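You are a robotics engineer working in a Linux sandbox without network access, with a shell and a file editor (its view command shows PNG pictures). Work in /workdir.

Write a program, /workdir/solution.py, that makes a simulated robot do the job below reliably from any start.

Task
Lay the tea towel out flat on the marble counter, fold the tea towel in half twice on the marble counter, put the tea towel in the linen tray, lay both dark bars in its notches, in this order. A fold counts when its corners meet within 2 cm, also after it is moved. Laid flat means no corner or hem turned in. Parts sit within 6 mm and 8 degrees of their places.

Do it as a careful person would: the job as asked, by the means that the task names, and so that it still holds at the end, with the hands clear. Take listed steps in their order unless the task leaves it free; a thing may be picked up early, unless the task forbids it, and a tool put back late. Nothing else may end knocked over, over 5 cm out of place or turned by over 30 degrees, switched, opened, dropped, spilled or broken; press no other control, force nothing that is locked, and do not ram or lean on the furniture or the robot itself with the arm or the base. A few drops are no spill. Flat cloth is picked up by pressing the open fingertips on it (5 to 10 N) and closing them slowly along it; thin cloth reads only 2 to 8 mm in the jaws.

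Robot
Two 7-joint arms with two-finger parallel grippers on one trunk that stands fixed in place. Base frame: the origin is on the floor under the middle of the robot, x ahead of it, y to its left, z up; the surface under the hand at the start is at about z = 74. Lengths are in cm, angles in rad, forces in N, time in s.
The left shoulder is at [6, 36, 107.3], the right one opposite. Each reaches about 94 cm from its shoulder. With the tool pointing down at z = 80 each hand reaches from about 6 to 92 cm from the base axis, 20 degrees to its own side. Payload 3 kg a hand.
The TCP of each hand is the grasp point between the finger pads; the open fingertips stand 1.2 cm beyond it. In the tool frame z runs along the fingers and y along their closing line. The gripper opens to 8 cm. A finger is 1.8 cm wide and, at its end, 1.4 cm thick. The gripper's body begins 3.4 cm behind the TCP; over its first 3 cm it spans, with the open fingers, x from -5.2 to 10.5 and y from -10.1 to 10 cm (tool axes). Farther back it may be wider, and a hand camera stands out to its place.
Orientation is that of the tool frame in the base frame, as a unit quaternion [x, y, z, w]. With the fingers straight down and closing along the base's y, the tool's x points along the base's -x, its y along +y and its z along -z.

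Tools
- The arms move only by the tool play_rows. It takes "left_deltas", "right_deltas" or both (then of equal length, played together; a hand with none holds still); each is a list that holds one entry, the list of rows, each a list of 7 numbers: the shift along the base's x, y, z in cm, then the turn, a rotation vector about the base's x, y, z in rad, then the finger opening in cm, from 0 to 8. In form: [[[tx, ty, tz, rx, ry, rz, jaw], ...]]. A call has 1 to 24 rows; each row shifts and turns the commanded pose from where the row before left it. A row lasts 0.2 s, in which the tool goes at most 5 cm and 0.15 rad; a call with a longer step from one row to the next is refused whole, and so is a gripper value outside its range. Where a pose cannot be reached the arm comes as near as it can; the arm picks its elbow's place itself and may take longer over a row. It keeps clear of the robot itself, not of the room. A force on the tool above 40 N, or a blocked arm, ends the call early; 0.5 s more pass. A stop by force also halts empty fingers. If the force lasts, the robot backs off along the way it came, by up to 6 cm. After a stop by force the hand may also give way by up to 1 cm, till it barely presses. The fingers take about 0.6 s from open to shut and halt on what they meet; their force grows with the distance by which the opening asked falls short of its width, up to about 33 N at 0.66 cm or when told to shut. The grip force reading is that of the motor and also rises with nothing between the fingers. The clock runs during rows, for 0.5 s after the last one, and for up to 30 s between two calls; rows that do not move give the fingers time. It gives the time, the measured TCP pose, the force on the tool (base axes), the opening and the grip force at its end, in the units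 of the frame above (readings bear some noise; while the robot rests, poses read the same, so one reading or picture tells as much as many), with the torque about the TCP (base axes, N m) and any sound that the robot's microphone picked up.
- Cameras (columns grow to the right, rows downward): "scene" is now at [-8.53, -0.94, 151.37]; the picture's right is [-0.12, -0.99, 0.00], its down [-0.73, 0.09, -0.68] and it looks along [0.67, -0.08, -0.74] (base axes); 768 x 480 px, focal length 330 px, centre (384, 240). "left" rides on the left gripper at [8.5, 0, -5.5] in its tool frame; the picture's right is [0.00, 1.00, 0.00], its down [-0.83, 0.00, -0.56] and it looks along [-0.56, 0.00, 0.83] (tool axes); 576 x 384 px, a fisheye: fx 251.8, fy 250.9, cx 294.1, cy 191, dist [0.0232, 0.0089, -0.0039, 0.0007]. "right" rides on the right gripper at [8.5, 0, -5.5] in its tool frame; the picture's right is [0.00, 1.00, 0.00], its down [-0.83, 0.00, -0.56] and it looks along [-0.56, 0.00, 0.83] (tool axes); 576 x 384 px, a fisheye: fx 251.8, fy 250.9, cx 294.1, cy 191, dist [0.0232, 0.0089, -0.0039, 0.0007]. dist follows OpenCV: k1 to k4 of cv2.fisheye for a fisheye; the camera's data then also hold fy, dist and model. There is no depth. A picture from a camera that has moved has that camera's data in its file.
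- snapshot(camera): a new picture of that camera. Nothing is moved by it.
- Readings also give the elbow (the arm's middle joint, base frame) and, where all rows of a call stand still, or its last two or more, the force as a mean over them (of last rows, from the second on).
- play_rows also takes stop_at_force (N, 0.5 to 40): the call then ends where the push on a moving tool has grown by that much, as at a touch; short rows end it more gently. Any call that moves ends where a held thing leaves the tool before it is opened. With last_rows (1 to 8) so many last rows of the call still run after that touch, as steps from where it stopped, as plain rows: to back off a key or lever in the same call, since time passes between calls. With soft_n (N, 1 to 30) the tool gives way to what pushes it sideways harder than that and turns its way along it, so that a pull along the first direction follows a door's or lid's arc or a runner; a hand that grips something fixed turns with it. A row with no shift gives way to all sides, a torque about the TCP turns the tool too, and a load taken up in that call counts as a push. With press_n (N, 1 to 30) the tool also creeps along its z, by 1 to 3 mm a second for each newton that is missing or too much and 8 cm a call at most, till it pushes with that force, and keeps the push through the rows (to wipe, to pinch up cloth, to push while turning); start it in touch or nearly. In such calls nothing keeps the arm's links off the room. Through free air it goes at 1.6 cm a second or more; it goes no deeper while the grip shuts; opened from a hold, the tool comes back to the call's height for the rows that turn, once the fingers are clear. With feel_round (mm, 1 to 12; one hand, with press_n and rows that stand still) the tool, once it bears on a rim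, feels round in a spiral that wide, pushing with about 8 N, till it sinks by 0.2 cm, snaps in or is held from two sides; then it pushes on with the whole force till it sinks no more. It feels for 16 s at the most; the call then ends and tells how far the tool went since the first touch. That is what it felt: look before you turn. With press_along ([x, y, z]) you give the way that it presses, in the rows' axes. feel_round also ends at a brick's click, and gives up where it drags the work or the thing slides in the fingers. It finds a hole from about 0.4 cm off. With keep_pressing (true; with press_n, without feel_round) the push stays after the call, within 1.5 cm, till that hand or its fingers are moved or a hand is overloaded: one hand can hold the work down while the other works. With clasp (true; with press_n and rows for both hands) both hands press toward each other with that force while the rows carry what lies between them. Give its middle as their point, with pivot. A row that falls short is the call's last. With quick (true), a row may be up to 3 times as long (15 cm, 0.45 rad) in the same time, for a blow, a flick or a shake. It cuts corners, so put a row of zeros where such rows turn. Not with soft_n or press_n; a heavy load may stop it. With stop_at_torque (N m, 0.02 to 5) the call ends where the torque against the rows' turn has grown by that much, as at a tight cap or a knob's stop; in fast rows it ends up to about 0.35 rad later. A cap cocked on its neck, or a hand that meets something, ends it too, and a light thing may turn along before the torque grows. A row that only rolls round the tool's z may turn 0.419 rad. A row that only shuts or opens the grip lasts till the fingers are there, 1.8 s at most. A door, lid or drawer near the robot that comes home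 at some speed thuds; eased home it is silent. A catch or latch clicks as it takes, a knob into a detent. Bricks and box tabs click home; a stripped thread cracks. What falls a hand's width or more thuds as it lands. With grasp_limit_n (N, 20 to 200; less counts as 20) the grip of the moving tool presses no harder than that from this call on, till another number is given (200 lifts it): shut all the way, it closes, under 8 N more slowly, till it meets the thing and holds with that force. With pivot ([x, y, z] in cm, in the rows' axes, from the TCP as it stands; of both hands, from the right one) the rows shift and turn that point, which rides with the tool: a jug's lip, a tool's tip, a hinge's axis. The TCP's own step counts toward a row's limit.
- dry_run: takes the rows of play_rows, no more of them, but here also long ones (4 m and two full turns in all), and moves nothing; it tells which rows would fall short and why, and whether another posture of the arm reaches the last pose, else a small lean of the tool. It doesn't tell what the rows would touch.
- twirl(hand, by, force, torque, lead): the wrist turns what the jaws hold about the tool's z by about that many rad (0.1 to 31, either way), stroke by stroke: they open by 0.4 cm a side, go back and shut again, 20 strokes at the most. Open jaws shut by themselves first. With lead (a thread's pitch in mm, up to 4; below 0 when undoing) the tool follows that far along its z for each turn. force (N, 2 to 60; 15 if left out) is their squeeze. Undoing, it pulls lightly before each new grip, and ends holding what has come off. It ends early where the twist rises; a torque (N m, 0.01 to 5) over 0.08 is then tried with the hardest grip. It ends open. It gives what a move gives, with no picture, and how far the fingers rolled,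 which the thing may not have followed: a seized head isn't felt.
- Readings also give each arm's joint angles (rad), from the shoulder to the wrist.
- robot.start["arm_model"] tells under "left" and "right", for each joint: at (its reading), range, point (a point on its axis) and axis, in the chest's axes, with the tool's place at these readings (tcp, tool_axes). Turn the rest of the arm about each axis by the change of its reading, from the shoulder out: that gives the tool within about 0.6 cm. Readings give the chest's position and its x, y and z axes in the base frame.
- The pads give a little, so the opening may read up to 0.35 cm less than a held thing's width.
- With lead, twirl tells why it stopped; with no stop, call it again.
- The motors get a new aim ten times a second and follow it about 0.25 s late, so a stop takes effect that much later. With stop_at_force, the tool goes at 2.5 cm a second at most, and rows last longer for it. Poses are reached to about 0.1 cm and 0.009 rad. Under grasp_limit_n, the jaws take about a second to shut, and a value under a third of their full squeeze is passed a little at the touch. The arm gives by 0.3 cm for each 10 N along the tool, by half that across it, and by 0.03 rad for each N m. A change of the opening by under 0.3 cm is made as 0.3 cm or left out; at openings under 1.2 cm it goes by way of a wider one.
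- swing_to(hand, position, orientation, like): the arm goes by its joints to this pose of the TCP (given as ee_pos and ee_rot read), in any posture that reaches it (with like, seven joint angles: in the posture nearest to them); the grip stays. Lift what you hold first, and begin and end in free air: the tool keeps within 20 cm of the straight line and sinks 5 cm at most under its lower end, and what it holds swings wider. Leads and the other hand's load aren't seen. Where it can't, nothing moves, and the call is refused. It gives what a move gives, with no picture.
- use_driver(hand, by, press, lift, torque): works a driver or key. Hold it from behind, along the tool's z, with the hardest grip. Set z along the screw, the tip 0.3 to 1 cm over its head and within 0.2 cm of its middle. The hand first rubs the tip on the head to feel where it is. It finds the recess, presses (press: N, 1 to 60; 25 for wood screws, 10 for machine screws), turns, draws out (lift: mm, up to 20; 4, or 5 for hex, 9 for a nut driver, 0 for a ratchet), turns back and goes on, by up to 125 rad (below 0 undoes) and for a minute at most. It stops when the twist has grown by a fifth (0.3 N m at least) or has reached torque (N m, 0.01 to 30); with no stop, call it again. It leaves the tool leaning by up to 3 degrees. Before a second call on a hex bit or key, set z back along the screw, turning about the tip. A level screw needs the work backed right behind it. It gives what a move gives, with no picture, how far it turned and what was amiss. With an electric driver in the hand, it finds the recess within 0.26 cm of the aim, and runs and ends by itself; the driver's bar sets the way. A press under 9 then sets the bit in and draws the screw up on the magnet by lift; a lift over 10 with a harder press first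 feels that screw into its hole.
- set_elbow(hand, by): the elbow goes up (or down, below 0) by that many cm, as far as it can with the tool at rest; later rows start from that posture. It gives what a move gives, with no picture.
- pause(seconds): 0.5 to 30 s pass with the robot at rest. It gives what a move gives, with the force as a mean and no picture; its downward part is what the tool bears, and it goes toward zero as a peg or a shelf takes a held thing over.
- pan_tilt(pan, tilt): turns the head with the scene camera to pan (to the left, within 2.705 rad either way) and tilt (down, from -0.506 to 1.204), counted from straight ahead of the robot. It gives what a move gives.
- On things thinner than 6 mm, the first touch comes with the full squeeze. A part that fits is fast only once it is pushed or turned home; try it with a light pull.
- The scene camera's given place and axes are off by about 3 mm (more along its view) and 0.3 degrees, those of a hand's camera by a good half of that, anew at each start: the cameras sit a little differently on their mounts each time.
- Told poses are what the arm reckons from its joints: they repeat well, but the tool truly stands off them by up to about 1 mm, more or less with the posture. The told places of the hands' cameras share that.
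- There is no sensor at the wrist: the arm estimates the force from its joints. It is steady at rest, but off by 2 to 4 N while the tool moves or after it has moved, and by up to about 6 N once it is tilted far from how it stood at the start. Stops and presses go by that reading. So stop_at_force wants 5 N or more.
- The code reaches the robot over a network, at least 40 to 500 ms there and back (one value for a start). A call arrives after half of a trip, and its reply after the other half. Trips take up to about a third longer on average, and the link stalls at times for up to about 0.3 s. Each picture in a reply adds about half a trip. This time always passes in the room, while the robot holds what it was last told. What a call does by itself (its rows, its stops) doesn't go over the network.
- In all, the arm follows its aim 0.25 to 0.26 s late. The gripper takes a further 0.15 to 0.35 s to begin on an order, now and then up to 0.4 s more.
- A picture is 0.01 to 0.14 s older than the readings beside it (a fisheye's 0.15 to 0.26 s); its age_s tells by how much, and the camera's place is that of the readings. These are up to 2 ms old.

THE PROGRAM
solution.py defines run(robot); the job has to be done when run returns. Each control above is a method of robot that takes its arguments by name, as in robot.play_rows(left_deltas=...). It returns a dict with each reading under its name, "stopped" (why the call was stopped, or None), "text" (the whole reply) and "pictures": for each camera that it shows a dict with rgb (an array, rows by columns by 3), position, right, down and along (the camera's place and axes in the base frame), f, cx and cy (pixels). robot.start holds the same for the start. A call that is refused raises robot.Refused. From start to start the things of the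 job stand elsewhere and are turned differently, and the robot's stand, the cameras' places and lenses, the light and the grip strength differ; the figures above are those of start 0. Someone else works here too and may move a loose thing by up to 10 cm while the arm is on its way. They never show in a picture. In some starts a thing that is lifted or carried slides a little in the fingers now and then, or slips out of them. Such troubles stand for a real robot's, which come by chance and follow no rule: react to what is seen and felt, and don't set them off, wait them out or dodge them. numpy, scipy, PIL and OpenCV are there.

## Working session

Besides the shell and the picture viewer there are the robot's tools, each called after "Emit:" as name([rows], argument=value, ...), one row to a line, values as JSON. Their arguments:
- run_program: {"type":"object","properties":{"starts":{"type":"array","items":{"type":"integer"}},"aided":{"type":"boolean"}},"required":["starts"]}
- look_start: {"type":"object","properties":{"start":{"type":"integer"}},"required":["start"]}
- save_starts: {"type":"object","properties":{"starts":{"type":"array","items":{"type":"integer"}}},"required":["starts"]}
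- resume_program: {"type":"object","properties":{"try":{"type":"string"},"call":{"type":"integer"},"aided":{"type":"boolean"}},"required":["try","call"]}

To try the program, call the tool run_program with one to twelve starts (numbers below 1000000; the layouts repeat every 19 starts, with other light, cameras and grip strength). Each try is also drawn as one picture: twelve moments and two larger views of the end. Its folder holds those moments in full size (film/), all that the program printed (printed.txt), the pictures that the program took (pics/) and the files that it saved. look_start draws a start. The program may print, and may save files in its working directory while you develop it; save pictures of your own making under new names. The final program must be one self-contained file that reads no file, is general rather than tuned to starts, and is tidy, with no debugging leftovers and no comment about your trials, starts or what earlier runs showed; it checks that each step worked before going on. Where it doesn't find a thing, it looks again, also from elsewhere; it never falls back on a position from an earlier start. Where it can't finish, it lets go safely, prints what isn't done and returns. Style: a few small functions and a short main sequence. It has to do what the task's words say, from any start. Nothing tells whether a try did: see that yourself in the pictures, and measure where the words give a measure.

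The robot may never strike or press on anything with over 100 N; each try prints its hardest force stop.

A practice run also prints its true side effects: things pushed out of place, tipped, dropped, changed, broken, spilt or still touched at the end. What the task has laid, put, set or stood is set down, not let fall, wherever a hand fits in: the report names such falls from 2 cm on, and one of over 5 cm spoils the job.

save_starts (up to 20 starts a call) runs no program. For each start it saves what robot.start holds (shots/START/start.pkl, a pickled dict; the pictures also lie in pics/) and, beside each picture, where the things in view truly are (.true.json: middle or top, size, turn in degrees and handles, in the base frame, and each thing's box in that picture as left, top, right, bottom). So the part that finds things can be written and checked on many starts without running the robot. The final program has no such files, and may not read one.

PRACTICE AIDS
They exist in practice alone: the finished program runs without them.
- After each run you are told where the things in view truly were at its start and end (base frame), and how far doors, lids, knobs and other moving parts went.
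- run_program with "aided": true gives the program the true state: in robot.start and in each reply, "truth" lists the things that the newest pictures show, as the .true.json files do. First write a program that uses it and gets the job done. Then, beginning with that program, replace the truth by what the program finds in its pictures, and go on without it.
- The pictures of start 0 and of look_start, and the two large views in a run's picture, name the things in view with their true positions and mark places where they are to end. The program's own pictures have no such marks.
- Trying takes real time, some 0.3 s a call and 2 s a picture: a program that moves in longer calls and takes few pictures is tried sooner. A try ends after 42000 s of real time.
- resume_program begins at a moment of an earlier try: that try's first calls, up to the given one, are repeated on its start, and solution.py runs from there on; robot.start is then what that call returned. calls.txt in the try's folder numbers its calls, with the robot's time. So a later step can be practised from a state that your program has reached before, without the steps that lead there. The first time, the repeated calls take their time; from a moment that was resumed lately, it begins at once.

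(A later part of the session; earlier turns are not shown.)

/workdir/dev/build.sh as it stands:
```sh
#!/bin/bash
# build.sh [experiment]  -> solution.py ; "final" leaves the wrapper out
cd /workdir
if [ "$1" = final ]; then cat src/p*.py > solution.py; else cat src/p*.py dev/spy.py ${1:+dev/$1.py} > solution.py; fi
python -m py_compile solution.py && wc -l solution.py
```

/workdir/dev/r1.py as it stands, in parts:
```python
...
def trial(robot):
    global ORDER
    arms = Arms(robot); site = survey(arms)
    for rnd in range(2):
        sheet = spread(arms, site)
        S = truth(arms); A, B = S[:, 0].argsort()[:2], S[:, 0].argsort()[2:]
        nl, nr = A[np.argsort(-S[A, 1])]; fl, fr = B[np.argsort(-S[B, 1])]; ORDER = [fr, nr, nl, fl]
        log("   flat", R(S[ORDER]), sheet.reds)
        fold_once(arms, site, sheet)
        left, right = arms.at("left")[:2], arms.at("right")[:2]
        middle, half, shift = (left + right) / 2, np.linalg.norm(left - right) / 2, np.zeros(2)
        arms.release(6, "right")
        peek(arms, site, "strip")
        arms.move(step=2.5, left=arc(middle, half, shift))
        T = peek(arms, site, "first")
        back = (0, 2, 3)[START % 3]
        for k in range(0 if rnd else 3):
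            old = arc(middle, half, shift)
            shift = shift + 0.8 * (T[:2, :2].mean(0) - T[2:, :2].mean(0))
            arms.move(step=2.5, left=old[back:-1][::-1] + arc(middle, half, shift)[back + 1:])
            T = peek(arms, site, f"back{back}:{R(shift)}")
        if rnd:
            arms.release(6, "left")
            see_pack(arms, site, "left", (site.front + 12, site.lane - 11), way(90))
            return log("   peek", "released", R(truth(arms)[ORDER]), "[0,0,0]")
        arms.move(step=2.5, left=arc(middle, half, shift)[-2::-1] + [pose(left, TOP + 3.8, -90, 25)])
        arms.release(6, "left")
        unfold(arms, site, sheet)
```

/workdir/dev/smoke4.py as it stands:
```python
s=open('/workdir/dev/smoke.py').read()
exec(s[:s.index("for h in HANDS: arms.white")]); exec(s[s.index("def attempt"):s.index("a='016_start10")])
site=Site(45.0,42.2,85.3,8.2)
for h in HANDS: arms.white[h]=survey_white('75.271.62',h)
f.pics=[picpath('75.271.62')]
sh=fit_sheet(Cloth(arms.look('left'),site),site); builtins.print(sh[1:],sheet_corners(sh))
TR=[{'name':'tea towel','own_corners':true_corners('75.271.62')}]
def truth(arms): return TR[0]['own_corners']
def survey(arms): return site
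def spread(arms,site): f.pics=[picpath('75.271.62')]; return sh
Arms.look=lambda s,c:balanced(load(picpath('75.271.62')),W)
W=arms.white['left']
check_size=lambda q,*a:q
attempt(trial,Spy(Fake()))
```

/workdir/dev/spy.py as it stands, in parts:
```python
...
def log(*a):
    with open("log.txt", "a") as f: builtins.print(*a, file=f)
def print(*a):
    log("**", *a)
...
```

```bash
cd /workdir; sed -i "s/arms.white\[h\]=survey_white('75.271.62',h)/arms.white[h]=marble_white(survey_white('75.271.62',h))/; s/^def truth(arms): return TR\[0\]\['own_corners'\]/def truth(arms): return np.array(TR[0]['own_corners'])/" dev/smoke4.py; python3 dev/smoke4.py; grep "^   [a-z]" /tmp/log.txt | cut -c1-200
```

```text
(np.float64(0.052472844747375354), np.float64(0.15626270209861468), (1, 0)) [[ 46.27323023  30.00440111]
 [ 46.02926309 -15.74014861]
 [ 80.96675591 -15.12644119]
 [ 81.90803089  30.18871596]]
trial ok None
   in_order [[46.5,29.7],[46.0,-15.7],[80.3,-15.1],[81.4,30.2]] sides [45.3,34.3,45.3,34.9]
   fit_sheet U 0.60 skew 0.86 std 0.052 flaw 0.16 tips [-0.2,-0.1,-0.1,0.0] sides [45.7,34.9,45.3,35.6] quad [[46.3,30.0],[46.0,-15.7],[81.0,-15.1],[81.9,30.2]]
   flat [[81.3,-14.9,74.3],[46.5,-14.6,74.6],[47.2,29.7,75.1],[81.8,30.3,74.6]] (1, 0)
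   ends [('[63.97,27.71]', '[-0.0,-0.01]', 0.04), ('[62.98,-12.75]', '[-0.03,0.03]', 0.057)]
   peek strip [[81.3,-14.9,74.3],[46.5,-14.6,74.6],[47.2,29.7,75.1],[81.8,30.3,74.6]] [65.5,28.4,77.6]
   peek first [[81.3,-14.9,74.3],[46.5,-14.6,74.6],[47.2,29.7,75.1],[81.8,30.3,74.6]] [65.1,-12.3,77.8]
   peek back0:[-0.5,-35.8] [[81.3,-14.9,74.3],[46.5,-14.6,74.6],[47.2,29.7,75.1],[81.8,30.3,74.6]] [64.7,-48.1,77.8]
   peek back0:[-1.0,-71.6] [[81.3,-14.9,74.3],[46.5,-14.6,74.6],[47.2,29.7,75.1],[81.8,30.3,74.6]] [64.2,-83.9,77.8]
   peek back0:[-1.4,-107.4] [[81.3,-14.9,74.3],[46.5,-14.6,74.6],[47.2,29.7,75.1],[81.8,30.3,74.6]] [63.7,-119.7,77.8]
   in_order [[46.5,29.7],[46.0,-15.7],[80.3,-15.1],[81.4,30.2]] sides [45.3,34.3,45.3,34.9]
   strip [[46.5,29.7],[46.0,-15.7],[80.3,-15.1],[81.4,30.2]] 0.049 [[63.9,30.4],[63.4,-15.5]]
   flat [[81.3,-14.9,74.3],[46.5,-14.6,74.6],[47.2,29.7,75.1],[81.8,30.3,74.6]] (1, 0)
   ends [('[63.97,27.71]', '[-0.0,-0.01]', 0.04), ('[62.98,-12.75]', '[-0.03,0.03]', 0.057)]
   peek strip [[81.3,-14.9,74.3],[46.5,-14.6,74.6],[47.2,29.7,75.1],[81.8,30.3,74.6]] [65.5,28.4,77.6]
   peek first [[81.3,-14.9,74.3],[46.5,-14.6,74.6],[47.2,29.7,75.1],[81.8,30.3,74.6]] [65.1,-12.3,77.8]
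   in_order [[46.1,-15.3],[79.8,-14.7],[80.9,29.9],[46.5,29.3]] sides [33.6,44.7,34.4,44.6]
   peek released [[81.3,-14.9,74.3],[46.5,-14.6,74.6],[47.2,29.7,75.1],[81.8,30.3,74.6]] [0,0,0]
```

```bash
cd /workdir; sed -i 's/shift = shift + 0.8 \* (T\[:2, :2\].mean(0) - T\[2:, :2\].mean(0))/shift = np.clip(shift + 0.8 * (T[:2, :2].mean(0) - T[2:, :2].mean(0)), -2.5, 2.5)/' dev/r1.py; grep -c "np.clip(shift" dev/r1.py; dev/build.sh r1
```

```text
1
1444 solution.py
```

Emit:
run_program(starts=[304,306,307,309,310,312,314,315,317,319,320,322], aided=true)

```text
start 304: the program ran to its end; ended at 174 s after 80 calls; force stops 0; side effects: tea towel is still touched; picture: runs/081_start304/film.png
truly, at the start (base frame, cm): tea towel middle [66.6, 24.0, 76.1], its own corners [[51.0, 19.4, 74.1], [65.8, 16.9, 74.1], [74.7, 32.6, 74.1], [68.4, 25.5, 81.4]], 22% lying open; marble counter top [75.0, -9.0, 74.0], turned 90.0 degrees; linen tray top [73.5, -47.0, 74.8], turned -90.0 degrees; dark bar middle [51.5, -42.7, 74.8], turned -93.0 degrees; dark bar middle [56.5, -46.5, 74.8], turned -92.0 degrees; linen tray middle [73.5, -47.0, 76.3], turned -90.0 degrees; wing nut middle [55.0, 47.5, 75.2], turned -120.0 degrees; thick washer middle [66.5, 48.5, 74.4], turned -90.0 degrees; pusher block middle [74.0, 47.5, 75.8], turned -90.0 degrees
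truly, at the end (base frame, cm): tea towel middle [58.0, -4.0, 74.4], its own corners [[49.7, -14.8, 74.9], [50.1, -14.8, 74.3], [50.1, -15.1, 74.1], [49.9, -13.9, 76.2]], 26% lying open; marble counter top [75.0, -9.0, 74.0], turned 90.0 degrees; linen tray top [73.5, -47.0, 74.8], turned -90.0 degrees; dark bar middle [51.5, -42.7, 74.8], turned -93.0 degrees; dark bar middle [56.5, -46.5, 74.8], turned -92.0 degrees; mailer leaflet middle [93.9, -11.1, 88.7], turned -78.0 degrees; linen tray middle [73.5, -47.0, 76.3], turned -90.0 degrees; blue mailer left front ear middle [65.1, -9.0, 40.1], turned to -0.0 degrees (shut 90.0, open 0.0); blue mailer front wall middle [69.5, -18.3, 40.1], turned to 0.0 degrees (shut 90.0, open 0.0); blue mailer left inner wall middle [68.9, 2.1, 40.1], turned to -0.0 degrees (shut 90.0, open 0.0)
truly, parts that move: blue mailer left inner wall turns from 90 (shut) to 0 (open) degrees: -0 at the start, -0 to -0 on the way, -0 at the end; blue mailer left front ear turns from 90 (shut) to 0 (open) degrees: -0 at the start, -0 to -0 on the way, -0 at the end; blue mailer front wall turns from 90 (shut) to 0 (open) degrees: 0 at the start, 0 to 0 on the way, 0 at the end

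start 306: the program ran to its end; ended at 385 s after 155 calls; force stops 0; side effects: none; picture: runs/081_start306/film.png
truly, at the start (base frame, cm): tea towel middle [63.0, 27.7, 75.9], its own corners [[47.2, 24.6, 74.1], [60.1, 20.1, 74.1], [71.7, 35.6, 74.1], [67.3, 35.6, 74.7]], 21% lying open; marble counter top [69.9, -4.0, 74.0], turned 90.0 degrees; linen tray top [68.5, -42.0, 74.8], turned -90.0 degrees; dark bar middle [45.6, -32.2, 74.8], turned -95.0 degrees; dark bar middle [50.4, -37.3, 74.8], turned -91.0 degrees; linen tray middle [68.5, -42.0, 76.3], turned -90.0 degrees; wing nut middle [50.0, 52.5, 75.2], turned -120.0 degrees; mailer leaflet middle [86.4, -1.4, 88.7], turned -93.0 degrees
truly, at the end (base frame, cm): tea towel middle [53.1, 0.4, 74.4], its own corners [[44.6, -10.8, 74.3], [44.5, -10.4, 74.3], [44.9, -10.3, 74.1], [44.0, -9.7, 75.0]], 26% lying open; marble counter top [69.9, -4.0, 74.0], turned 90.0 degrees; linen tray top [68.5, -42.0, 74.8], turned -90.0 degrees; dark bar middle [45.6, -32.2, 74.8], turned -95.0 degrees; dark bar middle [50.4, -37.3, 74.8], turned -91.0 degrees; linen tray middle [68.5, -42.0, 76.3], turned -90.0 degrees; mailer leaflet middle [86.4, -1.4, 88.7], turned -93.0 degrees
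truly, parts that move: blue mailer left front ear turns from 90 (shut) to 0 (open) degrees: -0 at the start, -0 to -0 on the way, -0 at the end; blue mailer front wall turns from 90 (shut) to 0 (open) degrees: 0 at the start, 0 to 0 on the way, 0 at the end; blue mailer right front ear turns from 90 (shut) to 0 (open) degrees: -0 at the start, -0 to -0 on the way, -0 at the end; blue mailer right outer wall turns from 90 (shut) to 0 (open) degrees: -0 at the start, -0 to -0 on the way, -0 at the end; blue mailer right inner wall turns from 90 (shut) to 0 (open) degrees: -0 at the start, -0 to -0 on the way, -0 at the end

start 307: the program ran to its end; ended at 421 s after 179 calls; force stops 0; side effects: none; picture: runs/081_start307/film.png
truly, at the start (base frame, cm): tea towel middle [62.3, 28.4, 76.2], its own corners [[47.6, 22.1, 74.1], [62.6, 21.6, 74.1], [68.8, 38.5, 74.1], [63.6, 25.6, 79.7]], 22% lying open; marble counter top [70.0, -9.0, 74.0], turned 90.0 degrees; linen tray top [68.5, -47.0, 74.8], turned -90.0 degrees; dark bar middle [43.6, -43.6, 74.8], turned -92.0 degrees; dark bar middle [49.4, -45.6, 74.8], turned -79.0 degrees; mailer leaflet middle [87.4, -3.2, 88.7], turned -86.0 degrees; linen tray middle [68.5, -47.0, 76.3], turned -90.0 degrees
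truly, at the end (base frame, cm): tea towel middle [52.6, -3.3, 74.3], its own corners [[44.0, -14.5, 74.6], [44.1, -14.1, 74.3], [44.2, -14.2, 74.1], [43.8, -13.9, 75.0]], 25% lying open; marble counter top [70.0, -9.0, 74.0], turned 90.0 degrees; linen tray top [68.5, -47.0, 74.8], turned -90.0 degrees; dark bar middle [43.6, -43.6, 74.8], turned -92.0 degrees; dark bar middle [49.4, -45.6, 74.8], turned -79.0 degrees; linen tray middle [68.5, -47.0, 76.3], turned -90.0 degrees; mailer leaflet middle [87.4, -3.2, 88.7], turned -86.0 degrees

start 309: the program ran to its end; ended at 346 s after 151 calls; force stops 0; side effects: tea towel is still touched; picture: runs/081_start309/film.png
truly, at the start (base frame, cm): tea towel middle [70.6, 23.6, 76.0], its own corners [[55.2, 24.0, 74.1], [67.8, 17.2, 74.1], [82.7, 29.5, 74.1], [75.1, 29.5, 75.4]], 21% lying open; marble counter top [75.0, -9.0, 74.0], turned 90.0 degrees; linen tray top [73.5, -47.0, 74.8], turned -90.0 degrees; dark bar middle [50.3, -46.6, 74.8], turned -90.0 degrees; dark bar middle [55.4, -50.1, 74.8], turned 94.0 degrees; linen tray middle [73.5, -47.0, 76.3], turned -90.0 degrees
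truly, at the end (base frame, cm): tea towel middle [57.8, -4.2, 74.5], its own corners [[49.2, -14.8, 76.5], [50.6, -14.4, 74.8], [49.7, -14.6, 76.1], [49.5, -14.4, 76.1]], 26% lying open; marble counter top [75.0, -9.0, 74.0], turned 90.0 degrees; linen tray top [73.5, -47.0, 74.8], turned -90.0 degrees; dark bar middle [50.3, -46.6, 74.8], turned -90.0 degrees; dark bar middle [55.4, -50.1, 74.8], turned 94.0 degrees; mailer leaflet middle [93.9, 4.0, 88.7], turned -86.0 degrees; linen tray middle [73.5, -47.0, 76.3], turned -90.0 degrees; blue mailer middle [67.4, -12.9, 40.1], turned -102.0 degrees; blue mailer front wall middle [59.2, -11.2, 40.1], turned to -0.0 degrees (shut 90.0, open 0.0); blue mailer right outer wall middle [65.1, -24.2, 40.1], turned to -0.0 degrees (shut 90.0, open 0.0); blue mailer left outer wall middle [69.7, -1.5, 40.1], turned to -0.0 degrees (shut 90.0, open 0.0); blue mailer right front ear middle [57.3, -21.3, 40.1], turned to -0.0 degrees (shut 90.0, open 0.0); blue mailer left front ear middle [61.4, -1.2, 40.1], turned to -0.0 degrees (shut 90.0, open 0.0); blue mailer right inner wall middle [63.7, -31.2, 40.1], turned to -0.0 degrees (shut 90.0, open 0.0)
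truly, parts that move: blue mailer left front ear turns from 90 (shut) to 0 (open) degrees: -0 at the start, -0 to -0 on the way, -0 at the end; blue mailer left outer wall turns from 90 (shut) to 0 (open) degrees: -0 at the start, -0 to -0 on the way, -0 at the end; blue mailer front wall turns from 90 (shut) to 0 (open) degrees: -0 at the start, -0 to -0 on the way, -0 at the end; blue mailer right front ear turns from 90 (shut) to 0 (open) degrees: -0 at the start, -0 to -0 on the way, -0 at the end; blue mailer right outer wall turns from 90 (shut) to 0 (open) degrees: -0 at the start, -0 to -0 on the way, -0 at the end; blue mailer right inner wall turns from 90 (shut) to 0 (open) degrees: -0 at the start, -0 to -0 on the way, -0 at the end

start 310: the program ran to its end; ended at 362 s after 159 calls; force stops 0; side effects: tea towel is still touched; picture: runs/081_start310/film.png
truly, at the start (base frame, cm): tea towel middle [59.9, 17.5, 75.9], its own corners [[44.7, 15.0, 74.1], [59.5, 10.9, 74.2], [68.0, 27.4, 74.1], [58.7, 15.3, 80.3]], 20% lying open; marble counter top [70.0, -14.0, 74.0], turned 90.0 degrees; linen tray top [68.5, -52.0, 74.8], turned -90.0 degrees; dark bar middle [44.4, -49.2, 74.8], turned -87.0 degrees; dark bar middle [49.7, -51.8, 74.8], turned -95.0 degrees; linen tray middle [68.5, -52.0, 76.3], turned -90.0 degrees
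truly, at the end (base frame, cm): tea towel middle [52.6, -3.8, 74.5], its own corners [[43.9, -14.6, 74.7], [44.4, -14.8, 74.2], [44.5, -14.8, 74.1], [43.9, -14.1, 75.4]], 25% lying open; marble counter top [70.0, -14.0, 74.0], turned 90.0 degrees; linen tray top [68.5, -52.0, 74.8], turned -90.0 degrees; dark bar middle [44.4, -49.2, 74.8], turned -87.0 degrees; dark bar middle [49.7, -51.8, 74.8], turned -95.0 degrees; mailer leaflet middle [86.4, -7.9, 88.7], turned -98.0 degrees; blue mailer left front ear middle [60.4, -15.6, 40.1], turned to -0.0 degrees (shut 90.0, open 0.0); linen tray middle [68.5, -52.0, 76.3], turned -90.0 degrees
truly, parts that move: blue mailer left front ear turns from 90 (shut) to 0 (open) degrees: -0 at the start, -0 to -0 on the way, -0 at the end

start 312: the program ran to its end; ended at 193 s after 86 calls; force stops 0; side effects: tea towel is still touched; picture: runs/081_start312/film.png
truly, at the start (base frame, cm): tea towel middle [64.1, 29.6, 76.4], its own corners [[49.0, 34.7, 74.1], [59.4, 24.3, 74.2], [76.2, 32.4, 74.1], [62.6, 24.4, 78.0]], 20% lying open; marble counter top [69.9, -4.0, 74.0], turned 90.0 degrees; linen tray top [68.5, -42.0, 74.8], turned -90.0 degrees; dark bar middle [44.0, -40.4, 74.8], turned -94.0 degrees; dark bar middle [50.0, -38.5, 74.8], turned -91.0 degrees; linen tray middle [68.5, -42.0, 76.3], turned -90.0 degrees; mailer leaflet middle [83.2, 5.1, 88.7], turned -91.0 degrees; grounds drawer middle [51.4, -67.8, 76.3], turned -90.0 degrees; copper hopper middle [65.5, -67.8, 76.3], turned -90.0 degrees; wing nut middle [50.0, 52.5, 75.2], turned -120.0 degrees
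truly, at the end (base frame, cm): tea towel middle [52.7, 1.3, 74.4], its own corners [[44.5, -10.2, 74.5], [44.1, -9.6, 74.5], [44.5, -9.8, 74.1], [43.8, -8.8, 74.8]], 25% lying open; marble counter top [69.9, -4.0, 74.0], turned 90.0 degrees; linen tray top [68.5, -42.0, 74.8], turned -90.0 degrees; dark bar middle [44.0, -40.4, 74.8], turned -94.0 degrees; dark bar middle [50.0, -38.5, 74.8], turned -91.0 degrees; mailer leaflet middle [83.2, 5.1, 88.7], turned -91.0 degrees; linen tray middle [68.5, -42.0, 76.3], turned -90.0 degrees; blue mailer left front ear middle [55.0, -6.1, 40.1], turned to -0.0 degrees (shut 90.0, open 0.0); blue mailer left outer wall middle [62.0, -1.4, 40.1], turned to -0.0 degrees (shut 90.0, open 0.0); blue mailer front wall middle [59.3, -15.4, 40.1], turned to 0.0 degrees (shut 90.0, open 0.0); blue mailer left inner wall middle [59.0, 5.1, 40.1], turned to -0.0 degrees (shut 90.0, open 0.0)
truly, parts that move: blue mailer left inner wall turns from 90 (shut) to 0 (open) degrees: -0 at the start, -0 to -0 on the way, -0 at the end; blue mailer left outer wall turns from 90 (shut) to 0 (open) degrees: -0 at the start, -0 to -0 on the way, -0 at the end; blue mailer left front ear turns from 90 (shut) to 0 (open) degrees: -0 at the start, -0 to -0 on the way, -0 at the end; blue mailer front wall turns from 90 (shut) to 0 (open) degrees: 0 at the start, 0 to 0 on the way, 0 at the end

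start 314: the program ran to its end; ended at 303 s after 125 calls; force stops 1, the hardest at 52 N; side effects: tea towel is still touched; picture: runs/081_start314/film.png
truly, at the start (base frame, cm): tea towel middle [63.5, 40.9, 75.9], its own corners [[47.8, 39.8, 74.1], [59.5, 34.5, 74.1], [73.6, 47.8, 74.1], [64.0, 48.0, 74.3]], 23% lying open; marble counter top [74.9, 1.0, 74.0], turned 90.0 degrees; linen tray top [73.5, -37.0, 74.8], turned -90.0 degrees; dark bar middle [47.9, -31.1, 74.8], turned -93.0 degrees; dark bar middle [55.3, -25.4, 74.8], turned 82.0 degrees; linen tray middle [73.5, -37.0, 76.3], turned -90.0 degrees; mailer leaflet middle [92.6, 14.0, 88.7], turned -85.0 degrees
truly, at the end (base frame, cm): tea towel middle [57.5, 6.2, 74.5], its own corners [[49.7, -5.1, 75.6], [49.9, -4.4, 74.3], [49.4, -4.7, 74.1], [50.0, -2.9, 75.1]], 25% lying open; marble counter top [74.9, 1.0, 74.0], turned 90.0 degrees; linen tray top [73.5, -37.0, 74.8], turned -90.0 degrees; dark bar middle [47.9, -31.1, 74.8], turned -93.0 degrees; dark bar middle [55.3, -25.4, 74.8], turned 82.0 degrees; mailer leaflet middle [92.6, 14.0, 88.7], turned -85.0 degrees; linen tray middle [73.5, -37.0, 76.3], turned -90.0 degrees; blue mailer front wall middle [64.5, 0.6, 40.1], turned to 0.0 degrees (shut 90.0, open 0.0); blue mailer right front ear middle [60.8, -9.0, 40.1], turned to -0.0 degrees (shut 90.0, open 0.0); blue mailer right outer wall middle [67.9, -13.3, 40.1], turned to -0.0 degrees (shut 90.0, open 0.0); blue mailer right inner wall middle [65.3, -19.9, 40.1], turned to -0.0 degrees (shut 90.0, open 0.0)
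truly, parts that move: blue mailer front wall turns from 90 (shut) to 0 (open) degrees: 0 at the start, 0 to 0 on the way, 0 at the end; blue mailer right front ear turns from 90 (shut) to 0 (open) degrees: -0 at the start, -0 to -0 on the way, -0 at the end; blue mailer right outer wall turns from 90 (shut) to 0 (open) degrees: -0 at the start, -0 to -0 on the way, -0 at the end; blue mailer right inner wall turns from 90 (shut) to 0 (open) degrees: -0 at the start, -0 to -0 on the way, -0 at the end

start 315: the program ran to its end; ended at 202 s after 86 calls; force stops 0; side effects: tea towel is still touched; picture: runs/081_start315/film.png
truly, at the start (base frame, cm): tea towel middle [64.5, 23.9, 76.0], its own corners [[48.5, 22.6, 74.1], [63.2, 17.3, 74.1], [74.0, 31.6, 74.1], [65.2, 24.5, 80.3]], 22% lying open; marble counter top [70.0, -14.0, 74.0], turned 90.0 degrees; linen tray top [68.5, -52.0, 74.8], turned -90.0 degrees; dark bar middle [44.5, -38.0, 74.8], turned 82.0 degrees; dark bar middle [49.6, -50.7, 74.8], turned -90.0 degrees
truly, at the end (base frame, cm): tea towel middle [52.8, -4.0, 74.5], its own corners [[44.8, -15.6, 75.2], [44.6, -14.8, 74.3], [44.6, -15.0, 74.1], [43.9, -13.8, 75.8]], 26% lying open; marble counter top [70.0, -14.0, 74.0], turned 90.0 degrees; linen tray top [68.5, -52.0, 74.8], turned -90.0 degrees; dark bar middle [44.5, -38.0, 74.8], turned 82.0 degrees; dark bar middle [49.6, -50.7, 74.8], turned -90.0 degrees; mailer leaflet middle [93.7, -24.3, 88.7], turned -90.0 degrees; blue mailer front wall middle [57.6, -15.9, 40.1], turned to 0.0 degrees (shut 90.0, open 0.0); blue mailer left front ear middle [60.1, -5.9, 40.1], turned to -0.0 degrees (shut 90.0, open 0.0); blue mailer right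 front ear middle [55.2, -25.8, 40.1], turned to -0.0 degrees (shut 90.0, open 0.0); linen tray middle [68.5, -52.0, 76.3], turned -90.0 degrees; blue mailer right outer wall middle [62.9, -29.1, 40.1], turned to -0.0 degrees (shut 90.0, open 0.0); blue mailer right inner wall middle [61.2, -36.0, 40.1], turned to -0.0 degrees (shut 90.0, open 0.0)
truly, parts that move: blue mailer left front ear turns from 90 (shut) to 0 (open) degrees: -0 at the start, -0 to -0 on the way, -0 at the end; blue mailer front wall turns from 90 (shut) to 0 (open) degrees: 0 at the start, 0 to 0 on the way, 0 at the end; blue mailer right front ear turns from 90 (shut) to 0 (open) degrees: -0 at the start, -0 to -0 on the way, -0 at the end; blue mailer right outer wall turns from 90 (shut) to 0 (open) degrees: -0 at the start, -0 to -0 on the way, -0 at the end; blue mailer right inner wall turns from 90 (shut) to 0 (open) degrees: -0 at the start, -0 to -0 on the way, -0 at the end

start 317: the program ran to its end; ended at 192 s after 82 calls; force stops 0; side effects: tea towel is still touched; picture: runs/081_start317/film.png
truly, at the start (base frame, cm): tea towel middle [67.9, 36.0, 76.0], its own corners [[52.7, 33.6, 74.1], [67.1, 29.3, 74.1], [78.0, 43.3, 74.1], [72.1, 41.9, 76.0]], 21% lying open; marble counter top [79.9, 1.0, 74.0], turned 90.0 degrees; linen tray top [78.5, -37.0, 74.8], turned -90.0 degrees; dark bar middle [55.4, -30.2, 74.8], turned -90.0 degrees; dark bar middle [60.0, -37.9, 74.8], turned -91.0 degrees; linen tray middle [78.5, -37.0, 76.3], turned -90.0 degrees
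truly, at the end (base frame, cm): tea towel middle [63.2, 6.1, 74.5], its own corners [[55.5, -5.6, 74.5], [55.1, -4.9, 74.2], [55.2, -4.7, 74.1], [54.5, -3.8, 75.4]], 26% lying open; marble counter top [79.9, 1.0, 74.0], turned 90.0 degrees; linen tray top [78.5, -37.0, 74.8], turned -90.0 degrees; dark bar middle [55.4, -30.2, 74.8], turned -90.0 degrees; dark bar middle [60.0, -37.9, 74.8], turned -91.0 degrees; mailer leaflet middle [98.8, 4.7, 88.7], turned -95.0 degrees; linen tray middle [78.5, -37.0, 76.3], turned -90.0 degrees; blue mailer front wall middle [73.0, 2.0, 40.1], turned to 0.0 degrees (shut 90.0, open 0.0); blue mailer left front ear middle [71.6, 12.2, 40.1], turned to -0.0 degrees (shut 90.0, open 0.0)
truly, parts that move: blue mailer left front ear turns from 90 (shut) to 0 (open) degrees: -0 at the start, -0 to -0 on the way, -0 at the end; blue mailer front wall turns from 90 (shut) to 0 (open) degrees: 0 at the start, 0 to 0 on the way, 0 at the end

start 319: the program ran to its end; ended at 190 s after 86 calls; force stops 0; side effects: tea towel is still touched; picture: runs/081_start319/film.png
truly, at the start (base frame, cm): tea towel middle [73.4, 42.6, 76.2], its own corners [[57.6, 40.1, 74.1], [70.2, 35.9, 74.1], [83.6, 50.1, 74.1], [77.6, 47.2, 78.1]], 21% lying open; marble counter top [79.9, 6.0, 74.0], turned 90.0 degrees; linen tray top [78.5, -32.0, 74.8], turned -90.0 degrees; dark bar middle [55.4, -19.7, 74.8], turned -96.0 degrees; dark bar middle [61.2, -32.0, 74.8], turned -91.0 degrees; linen tray middle [78.5, -32.0, 76.3], turned -90.0 degrees; mailer leaflet middle [96.9, 2.9, 88.7], turned -102.0 degrees; grounds drawer middle [61.4, -57.8, 76.3], turned -90.0 degrees
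truly, at the end (base frame, cm): tea towel middle [63.1, 9.2, 74.5], its own corners [[54.2, -1.8, 74.9], [55.1, -1.8, 74.6], [55.3, -1.6, 74.4], [54.4, -1.2, 75.0]], 26% lying open; marble counter top [79.9, 6.0, 74.0], turned 90.0 degrees; linen tray top [78.5, -32.0, 74.8], turned -90.0 degrees; dark bar middle [55.4, -19.7, 74.8], turned -96.0 degrees; dark bar middle [61.2, -32.0, 74.8], turned -91.0 degrees; mailer leaflet middle [96.9, 2.9, 88.7], turned -102.0 degrees; linen tray middle [78.5, -32.0, 76.3], turned -90.0 degrees; blue mailer front wall middle [65.5, 4.9, 40.1], turned to 0.0 degrees (shut 90.0, open 0.0); blue mailer right front ear middle [68.5, -4.9, 40.1], turned to -0.0 degrees (shut 90.0, open 0.0); blue mailer middle [73.5, 7.3, 40.1], turned -74.0 degrees; blue mailer right outer wall middle [76.8, -3.9, 40.1], turned to -0.0 degrees (shut 90.0, open 0.0); blue mailer left front ear middle [62.7, 14.8, 40.1], turned to -0.0 degrees (shut 90.0, open 0.0); blue mailer left outer wall middle [70.2, 18.4, 40.1], turned to -0.0 degrees (shut 90.0, open 0.0); blue mailer left wall top middle [69.2, 21.8, 40.1], turned to -0.0 degrees (shut 90.0, open 0.0); blue mailer left inner wall middle [68.3, 25.2, 40.1], turned to -0.0 degrees (shut 90.0, open 0.0)
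truly, parts that move: blue mailer left inner wall turns from 90 (shut) to 0 (open) degrees: -0 at the start, -0 to -0 on the way, -0 at the end; blue mailer left wall top turns from 90 (shut) to 0 (open) degrees: -0 at the start, -0 to -0 on the way, -0 at the end; blue mailer left outer wall turns from 90 (shut) to 0 (open) degrees: -0 at the start, -0 to -0 on the way, -0 at the end; blue mailer left front ear turns from 90 (shut) to 0 (open) degrees: -0 at the start, -0 to -0 on the way, -0 at the end; blue mailer front wall turns from 90 (shut) to 0 (open) degrees: 0 at the start, 0 to 0 on the way, 0 at the end; blue mailer right front ear turns from 90 (shut) to 0 (open) degrees: -0 at the start, -0 to -0 on the way, -0 at the end; blue mailer right outer wall turns from 90 (shut) to 0 (open) degrees: -0 at the start, -0 to -0 on the way, -0 at the end

start 320: the program ran to its end; ended at 200 s after 80 calls; force stops 0; side effects: tea towel is still touched; picture: runs/081_start320/film.png
truly, at the start (base frame, cm): tea towel middle [75.2, 31.8, 76.0], its own corners [[59.0, 34.9, 74.1], [70.8, 25.8, 74.1], [86.5, 35.0, 74.1], [82.3, 37.4, 74.1]], 23% lying open; marble counter top [75.0, -4.0, 74.0], turned 90.0 degrees; linen tray top [73.5, -42.0, 74.8], turned -90.0 degrees; dark bar middle [48.3, -41.6, 74.8], turned -94.0 degrees; dark bar middle [54.2, -33.8, 74.8], turned -98.0 degrees; linen tray middle [73.5, -42.0, 76.3], turned -90.0 degrees; mailer leaflet middle [89.1, -5.5, 88.7], turned -107.0 degrees
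truly, at the end (base frame, cm): tea towel middle [57.9, 0.7, 74.5], its own corners [[49.5, -10.7, 74.6], [49.4, -10.0, 74.1], [49.9, -10.2, 74.1], [49.3, -9.7, 74.9]], 26% lying open; marble counter top [75.0, -4.0, 74.0], turned 90.0 degrees; linen tray top [73.5, -42.0, 74.8], turned -90.0 degrees; dark bar middle [48.3, -41.6, 74.8], turned -94.0 degrees; dark bar middle [54.2, -33.8, 74.8], turned -98.0 degrees; mailer leaflet middle [89.1, -5.5, 88.7], turned -107.0 degrees; linen tray middle [73.5, -42.0, 76.3], turned -90.0 degrees; blue mailer middle [66.6, -10.3, 40.1], turned -89.0 degrees; blue mailer front wall middle [58.2, -10.4, 40.1], turned to -0.0 degrees (shut 90.0, open 0.0); blue mailer left outer wall middle [66.4, 1.3, 40.1], turned to -0.0 degrees (shut 90.0, open 0.0); blue mailer left front ear middle [58.2, -0.1, 40.1], turned to -0.0 degrees (shut 90.0, open 0.0); blue mailer right outer wall middle [66.8, -21.9, 40.1], turned to -0.0 degrees (shut 90.0, open 0.0); blue mailer right front ear middle [58.5, -20.6, 40.1], turned to -0.0 degrees (shut 90.0, open 0.0); blue mailer left inner wall middle [66.3, 8.4, 40.1], turned to -0.0 degrees (shut 90.0, open 0.0); blue mailer right inner wall middle [66.9, -28.9, 40.1], turned to -0.0 degrees (shut 90.0, open 0.0)
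truly, parts that move: blue mailer left inner wall turns from 90 (shut) to 0 (open) degrees: -0 at the start, -0 to -0 on the way, -0 at the end; blue mailer left outer wall turns from 90 (shut) to 0 (open) degrees: -0 at the start, -0 to -0 on the way, -0 at the end; blue mailer left front ear turns from 90 (shut) to 0 (open) degrees: -0 at the start, -0 to -0 on the way, -0 at the end; blue mailer front wall turns from 90 (shut) to 0 (open) degrees: -0 at the start, -0 to -0 on the way, -0 at the end; blue mailer right front ear turns from 90 (shut) to 0 (open) degrees: -0 at the start, -0 to -0 on the way, -0 at the end; blue mailer right outer wall turns from 90 (shut) to 0 (open) degrees: -0 at the start, -0 to -0 on the way, -0 at the end; blue mailer right inner wall turns from 90 (shut) to 0 (open) degrees: -0 at the start, -0 to -0 on the way, -0 at the end

start 322: the program ran to its end; ended at 182 s after 80 calls; force stops 0; side effects: tea towel is still touched; picture: runs/081_start322/film.png
truly, at the start (base frame, cm): tea towel middle [65.3, 27.7, 76.3], its own corners [[49.5, 24.3, 74.1], [63.8, 21.2, 74.1], [73.7, 34.7, 74.1], [64.4, 26.8, 80.0]], 20% lying open; marble counter top [75.0, -4.0, 74.0], turned 90.0 degrees; linen tray top [73.5, -42.0, 74.8], turned -90.0 degrees; dark bar middle [49.6, -42.7, 74.8], turned -96.0 degrees; dark bar middle [55.5, -33.5, 74.8], turned -87.0 degrees; linen tray middle [73.5, -42.0, 76.3], turned -90.0 degrees; grounds drawer middle [56.4, -67.8, 76.3], turned -90.0 degrees; copper hopper middle [70.5, -67.8, 76.3], turned -90.0 degrees; hopper lid middle [80.5, -63.3, 74.7], turned -90.0 degrees
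truly, at the end (base frame, cm): tea towel middle [58.0, 0.6, 74.4], its own corners [[50.5, -10.5, 75.7], [50.6, -9.8, 74.4], [50.3, -10.7, 74.7], [50.0, -9.3, 76.1]], 26% lying open; marble counter top [75.0, -4.0, 74.0], turned 90.0 degrees; linen tray top [73.5, -42.0, 74.8], turned -90.0 degrees; dark bar middle [49.6, -42.7, 74.8], turned -96.0 degrees; dark bar middle [55.5, -33.5, 74.8], turned -87.0 degrees; mailer leaflet middle [96.8, -5.2, 88.7], turned -86.0 degrees; linen tray middle [73.5, -42.0, 76.3], turned -90.0 degrees; blue mailer right front ear middle [64.8, -7.0, 40.1], turned to -0.0 degrees (shut 90.0, open 0.0); blue mailer front wall middle [68.1, 2.8, 40.1], turned to 0.0 degrees (shut 90.0, open 0.0)
truly, parts that move: blue mailer front wall turns from 90 (shut) to 0 (open) degrees: 0 at the start, 0 to 0 on the way, 0 at the end; blue mailer right front ear turns from 90 (shut) to 0 (open) degrees: -0 at the start, -0 to -0 on the way, -0 at the end
```

```bash
cd /workdir; for d in runs/081_*; do mkdir -p keep/$(basename $d); cp -r $d/pics keep/$(basename $d)/; done; cat > dev/swq.py <<'E'
import sys,glob,re,numpy as np
sp=lambda T,n=3:np.linalg.norm((T[:,None]-T)[...,:n],axis=2).max()
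for run in sys.argv[1:]:
  for d in sorted(glob.glob(f'runs/{int(run):03d}_start*')):
    print(d[5:]); t=''
    for l in open(d+'/log.txt'):
        w=l.split()
        if l[0].isdigit() and w[1]!='[0]': t=w[1]
        if l.startswith('**'): print('  ',t,l.strip()[:150])
        if l.startswith('   flat'): S=np.array(eval(w[1]))
        if l.startswith('   ends'): e=eval(l[8:]); print('  ',t,'aim off L %+.2f R %+.2f'%(eval(e[0][0])[0]-S[2:,0].mean(),eval(e[1][0])[0]-S[:2,0].mean()),'moved',e[0][1],e[1][1],e[0][2],e[1][2],end='')
        if l.startswith('   peek'):
            P=np.array(eval(w[2]))
            if w[1]=='strip': print('  L',(P[3]-P[2]).round(1)[:2],'R',(P[0]-P[1]).round(1)[:2]); continue
            print('     %-20s split %+.1f,%+.1f mid %+.1f,%+.1f low %+.1f,%+.1f z %s  %.1f/%.1f'%(w[1],*(P[2]-P[3])[:2],*(P[2:].mean(0)-P[:2].mean(0))[:2],*(P[0]-P[1])[:2],(P[:,2]-74).round(1),sp(P,2),sp(P)))
E
python3 dev/swq.py 81
```

```text
081_start304
   [134] aim off L -0.39 R -0.01 moved [0.25,0.51] [0.76,0.38] 0.057 0.04  L [-0.1 -0.3] R [ 0.  -0.5]
   [174] ** rms, site, "first")   File "solution.py", line 1401, in peek     arms.move(right=[pose((max(site.front + 7, NEAREST), site.lane - 31), 96, 0)])    
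081_start306
   [148] aim off L -0.09 R -0.19 moved [-0.16,0.02] [-0.07,0.16] 0.054 0.04  L [0.1 0.3] R [0.1 0. ]
     first                split +0.2,-0.8 mid -0.5,+0.5 low +0.0,+0.1 z [0.1 0.2 0.2 1.6]  1.2/1.8
     back0:[0.4,-0.4]     split +0.4,-1.3 mid -0.2,+0.1 low +0.0,+0.2 z [0.1 0.2 0.3 1.4]  1.4/1.7
     back0:[0.6,-0.6]     split +0.2,-1.1 mid -0.6,+0.2 low +0.0,+0.2 z [0.1 0.2 0.2 1.4]  1.1/1.7
     back0:[1.0,-0.8]     split +0.4,-1.1 mid -0.2,-0.1 low +0.1,+0.2 z [0.1 0.2 0.3 1.4]  1.2/1.6
   [334] aim off L -0.10 R -0.05 moved [-0.2,-0.1] [-0.06,0.23] 0.052 0.04  L [0.1 0.2] R [0.4 0. ]
     first                split +0.6,-1.1 mid -0.4,+0.1 low +0.4,+0.1 z [0.1 0.3 0.3 1. ]  1.3/1.4
     released             split +0.6,-1.1 mid -0.4,+0.1 low +0.4,+0.1 z [0.1 0.3 0.3 1. ]  1.3/1.4
081_start307
   [176] aim off L +0.13 R +0.01 moved [0.15,-0.11] [-0.03,0.42] 0.059 0.038  L [0.3 0. ] R [ 0.4 -0.5]
     first                split -0.2,-0.6 mid -0.3,+0.1 low +0.4,-0.3 z [0.1 0.2 1.1 1.7]  0.6/1.7
     back2:[0.2,-0.0]     split +0.1,-0.8 mid -0.0,-0.1 low +0.4,-0.3 z [0.1 0.2 0.6 1.4]  0.8/1.4
     back2:[0.3,0.1]      split +0.2,-0.8 mid -0.1,-0.0 low +0.5,-0.3 z [0.1 0.2 0.5 1.3]  0.8/1.4
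     back2:[0.4,0.1]      split +0.2,-0.8 mid -0.1,+0.1 low +0.4,-0.2 z [0.1 0.2 0.5 1.3]  0.8/1.4
   [369] aim off L +0.07 R -0.17 moved [0.26,-0.04] [0.06,0.4] 0.059 0.038  L [0.2 0. ] R [ 0.2 -0.2]
     first                split +0.2,-0.6 mid -0.3,-0.1 low +0.1,-0.1 z [0.1 0.3 0.6 1. ]  0.6/1.0
     released             split +0.2,-0.6 mid -0.3,-0.1 low +0.1,-0.1 z [0.1 0.3 0.6 1. ]  0.6/1.0
081_start309
   [306] aim off L -0.42 R +0.21 moved [-0.09,0.03] [0.34,0.06] 0.055 0.038  L [-0.1  0.3] R [1.  0.3]
   [346] ** rms, site, "first")   File "solution.py", line 1401, in peek     arms.move(right=[pose((max(site.front + 7, NEAREST), site.lane - 31), 96, 0)])    
081_start310
   [174] aim off L -0.11 R -0.47 moved [0.2,0.33] [0.15,0.26] 0.063 0.042  L [0.3 0. ] R [0.4 0.6]
     first                split -0.3,-0.8 mid -0.5,+0.6 low +0.1,+0.2 z [0.1 0.2 1.2 1.8]  1.1/2.0
     back2:[0.4,-0.5]     split -0.2,-0.7 mid -0.2,-0.1 low +0.2,+0.1 z [0.1 0.2 0.9 1.6]  0.7/1.5
     back2:[0.6,-0.4]     split -0.2,-0.8 mid -0.1,+0.1 low +0.1,+0.2 z [0.1 0.2 1.  1.7]  0.8/1.7
     back2:[0.7,-0.5]     split -0.2,-0.8 mid +0.0,-0.0 low +0.1,+0.1 z [0.1 0.2 1.  1.6]  0.8/1.5
   [322] aim off L -0.19 R -0.50 moved [0.06,0.47] [-0.16,0.67] 0.061 0.043  L [0.2 0.3] R [0.1 0.1]
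   [362] ** rms, site, "first")   File "solution.py", line 1401, in peek     arms.move(right=[pose((max(site.front + 7, NEAREST), site.lane - 31), 96, 0)])    
081_start312
   [137] aim off L +0.02 R -0.26 moved [0.24,0.22] [0.15,0.55] 0.057 0.04  L [ 0.2 -0.2] R [ 0.5 -0.2]
     first                split +0.5,-1.2 mid -0.1,-0.0 low +0.4,-0.3 z [0.1 0.6 0.5 0.9]  1.3/1.4
   [193] ** {back}:{R(shift)}")   File "solution.py", line 1401, in peek     arms.move(right=[pose((max(site.front + 7, NEAREST), site.lane - 31), 96, 0)])    
081_start314
   [259] aim off L +0.69 R -0.65 moved [0.1,-0.2] [0.2,0.18] 0.058 0.036  L [ 1.4 -1.1] R [-0.4 -0.6]
   [303] ** rms, site, "first")   File "solution.py", line 1401, in peek     arms.move(right=[pose((max(site.front + 7, NEAREST), site.lane - 31), 96, 0)])    
081_start315
   [144] aim off L +0.22 R -0.60 moved [0.1,0.36] [-0.01,0.28] 0.062 0.039  L [0.2 0. ] R [-0.1 -0.6]
     first                split +0.7,-1.5 mid +0.1,+0.1 low +0.0,-0.4 z [0.1 0.3 1.2 2. ]  1.7/2.2
   [202] ** {back}:{R(shift)}")   File "solution.py", line 1401, in peek     arms.move(right=[pose((max(site.front + 7, NEAREST), site.lane - 31), 96, 0)])    
081_start317
   [151] aim off L -0.03 R -0.04 moved [0.52,0.39] [0.64,0.28] 0.059 0.039  L [ 0.1 -0.1] R [0.1 0.1]
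   [192] ** rms, site, "first")   File "solution.py", line 1401, in peek     arms.move(right=[pose((max(site.front + 7, NEAREST), site.lane - 31), 96, 0)])    
081_start319
   [151] aim off L +0.13 R -0.41 moved [-0.19,-0.34] [0.01,0.3] 0.044 0.039  L [0.4 0. ] R [0.4 0.1]
   [190] ** rms, site, "first")   File "solution.py", line 1401, in peek     arms.move(right=[pose((max(site.front + 7, NEAREST), site.lane - 31), 96, 0)])    
081_start320
   [152] aim off L +0.05 R -0.14 moved [-0.18,0.11] [-0.02,0.33] 0.054 0.043  L [ 0.3 -0.3] R [ 0.3 -0.3]
   [200] ** rms, site, "first")   File "solution.py", line 1401, in peek     arms.move(right=[pose((max(site.front + 7, NEAREST), site.lane - 31), 96, 0)])    
081_start322
   [135] aim off L +0.11 R -0.52 moved [0.18,0.33] [0.57,0.46] 0.057 0.035  L [ 0.2 -0.1] R [-0.2 -1. ]
   [182] ** rms, site, "first")   File "solution.py", line 1401, in peek     arms.move(right=[pose((max(site.front + 7, NEAREST), site.lane - 31), 96, 0)])    
```

```bash
cd /workdir; for s in 304 315 317 310; do tail -4 runs/081_start$s/log.txt | grep -v "^      " | cut -c1-520; done; grep "peek>move" runs/081_start306/log.txt | sed -n 3p | cut -c1-200; for s in 306 307 310; do python3 dev/story.py 81 60 $s | cut -c1-900; done
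```

```text
79 [172] move L[65.5,-12.3,77.8] F[0,-2,0] o0.22 Jl[0.7,1.2,-0.1,1.0,0.4,1.1,2.0]
80 [174] peek>move R[53.0,-25.3,97.4] F[0,-1,0] o1.56 Jr[-0.0,-0.1,0.3,2.4,0.0,0.8,0.2] SHORT right hand out of reach, approached as far as the arm can: row 4 (row 4: the arm would meet the other arm; short by 2.7 cm and 0.0 rad)
** rms, site, "first")   File "solution.py", line 1401, in peek     arms.move(right=[pose((max(site.front + 7, NEAREST), site.lane - 31), 96, 0)])     ~~~~~~~~~^^^^^^^^^^^^^^^^^^^^^^^^^^^^^^^^^^^^^^^^^^^^^^^^^^^^^^^^^^^^^^^^^^^^^   File "solution.py", line 618, in move     raise Trouble(f"the {hand} hand did not get where it was sent") <run_path>.Trouble: the right hand did not get where it was sent 
86 [202] peek>move R[47.6,-24.4,96.8] F[0,-1,-3] o1.52 Jr[0.1,-0.2,0.2,2.6,0.0,0.8,0.2] SHORT right hand out of reach, approached as far as the arm can: row 4 (row 4: the arm would meet the other arm; short by 1.7 cm and 0.0 rad)
** {back}:{R(shift)}")   File "solution.py", line 1401, in peek     arms.move(right=[pose((max(site.front + 7, NEAREST), site.lane - 31), 96, 0)])     ~~~~~~~~~^^^^^^^^^^^^^^^^^^^^^^^^^^^^^^^^^^^^^^^^^^^^^^^^^^^^^^^^^^^^^^^^^^^^^   File "solution.py", line 618, in move     raise Trouble(f"the {hand} hand did not get where it was sent") <run_path>.Trouble: the right hand did not get where it was sent 
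82 [192] peek>move R[58.4,-17.7,99.1] F[2,1,-2] o1.53 Jr[0.1,0.1,0.2,2.1,-0.0,0.9,0.4] SHORT right hand out of reach, approached as far as the arm can: row 3 (row 3: the arm would meet the other arm; short by 1.9 cm and 0.0 rad)
** rms, site, "first")   File "solution.py", line 1401, in peek     arms.move(right=[pose((max(site.front + 7, NEAREST), site.lane - 31), 96, 0)])     ~~~~~~~~~^^^^^^^^^^^^^^^^^^^^^^^^^^^^^^^^^^^^^^^^^^^^^^^^^^^^^^^^^^^^^^^^^^^^^   File "solution.py", line 618, in move     raise Trouble(f"the {hand} hand did not get where it was sent") <run_path>.Trouble: the right hand did not get where it was sent 
159 [362] peek>move R[47.6,-24.9,97.1] F[-1,0,2] o1.49 Jr[0.1,-0.2,0.2,2.6,0.1,0.8,0.2] SHORT right hand out of reach, approached as far as the arm can: row 4 (row 4: the arm would meet the other arm; short by 2.2 cm and 0.0 rad)
** rms, site, "first")   File "solution.py", line 1401, in peek     arms.move(right=[pose((max(site.front + 7, NEAREST), site.lane - 31), 96, 0)])     ~~~~~~~~~^^^^^^^^^^^^^^^^^^^^^^^^^^^^^^^^^^^^^^^^^^^^^^^^^^^^^^^^^^^^^^^^^^^^^   File "solution.py", line 618, in move     raise Trouble(f"the {hand} hand did not get where it was sent") <run_path>.Trouble: the right hand did not get where it was sent 
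80 [192] peek>move R[47.5,-18.8,96.0] F[0,0,0] o1.51 Jr[0.0,-0.1,0.4,2.5,0.1,0.7,0.3]
s306 [0] 19:Lc0(1,0.22) ~ 29tail:Rc2(1,0.29) △ 43:Rc1(2,0.24) LAY U0.72@54(0.99) U0.66@62(0.96) F1 69:L0.22R0.26 112:L0.36R0.43 LAY U0.72@123(0.98) U0.64@131(0.98) F1 138:L0.22R0.22 pack155=1.4
s307 [0] 19:Lc0(2,0.26) ~ 30tail:Rc2(2,0.62) △ 44:Rc1(2,0.18) LAY U1.51@55(0.96) SMOOTH U0.70@68(0.98) U0.71@76(0.96) F1 83:L0.21R0.51 123:L0.61R0.51 LAY U2.38@134(0.94) SMOOTH U0.58@147(1.0) U0.63@155(0.97) F1 162:L0.46R0.66 pack179=1.0
s310 [362] 19:Lc0(1,0.19) ~ 29tail:Rc2(1,0.62) △ 43:Rc1(1,0.73) LAY U4.77@54(0.97) SMOOTH U0.90@67(0.98) U0.71@75(0.99) F1 82:L0.24R0.43 122:L0.24R0.27 LAY U0.58@133(0.99) U0.58@141(0.96) F1 148:L0.38R0.38 {nt") <run_path>.Trouble: the right hand did not get where it was sent }
```

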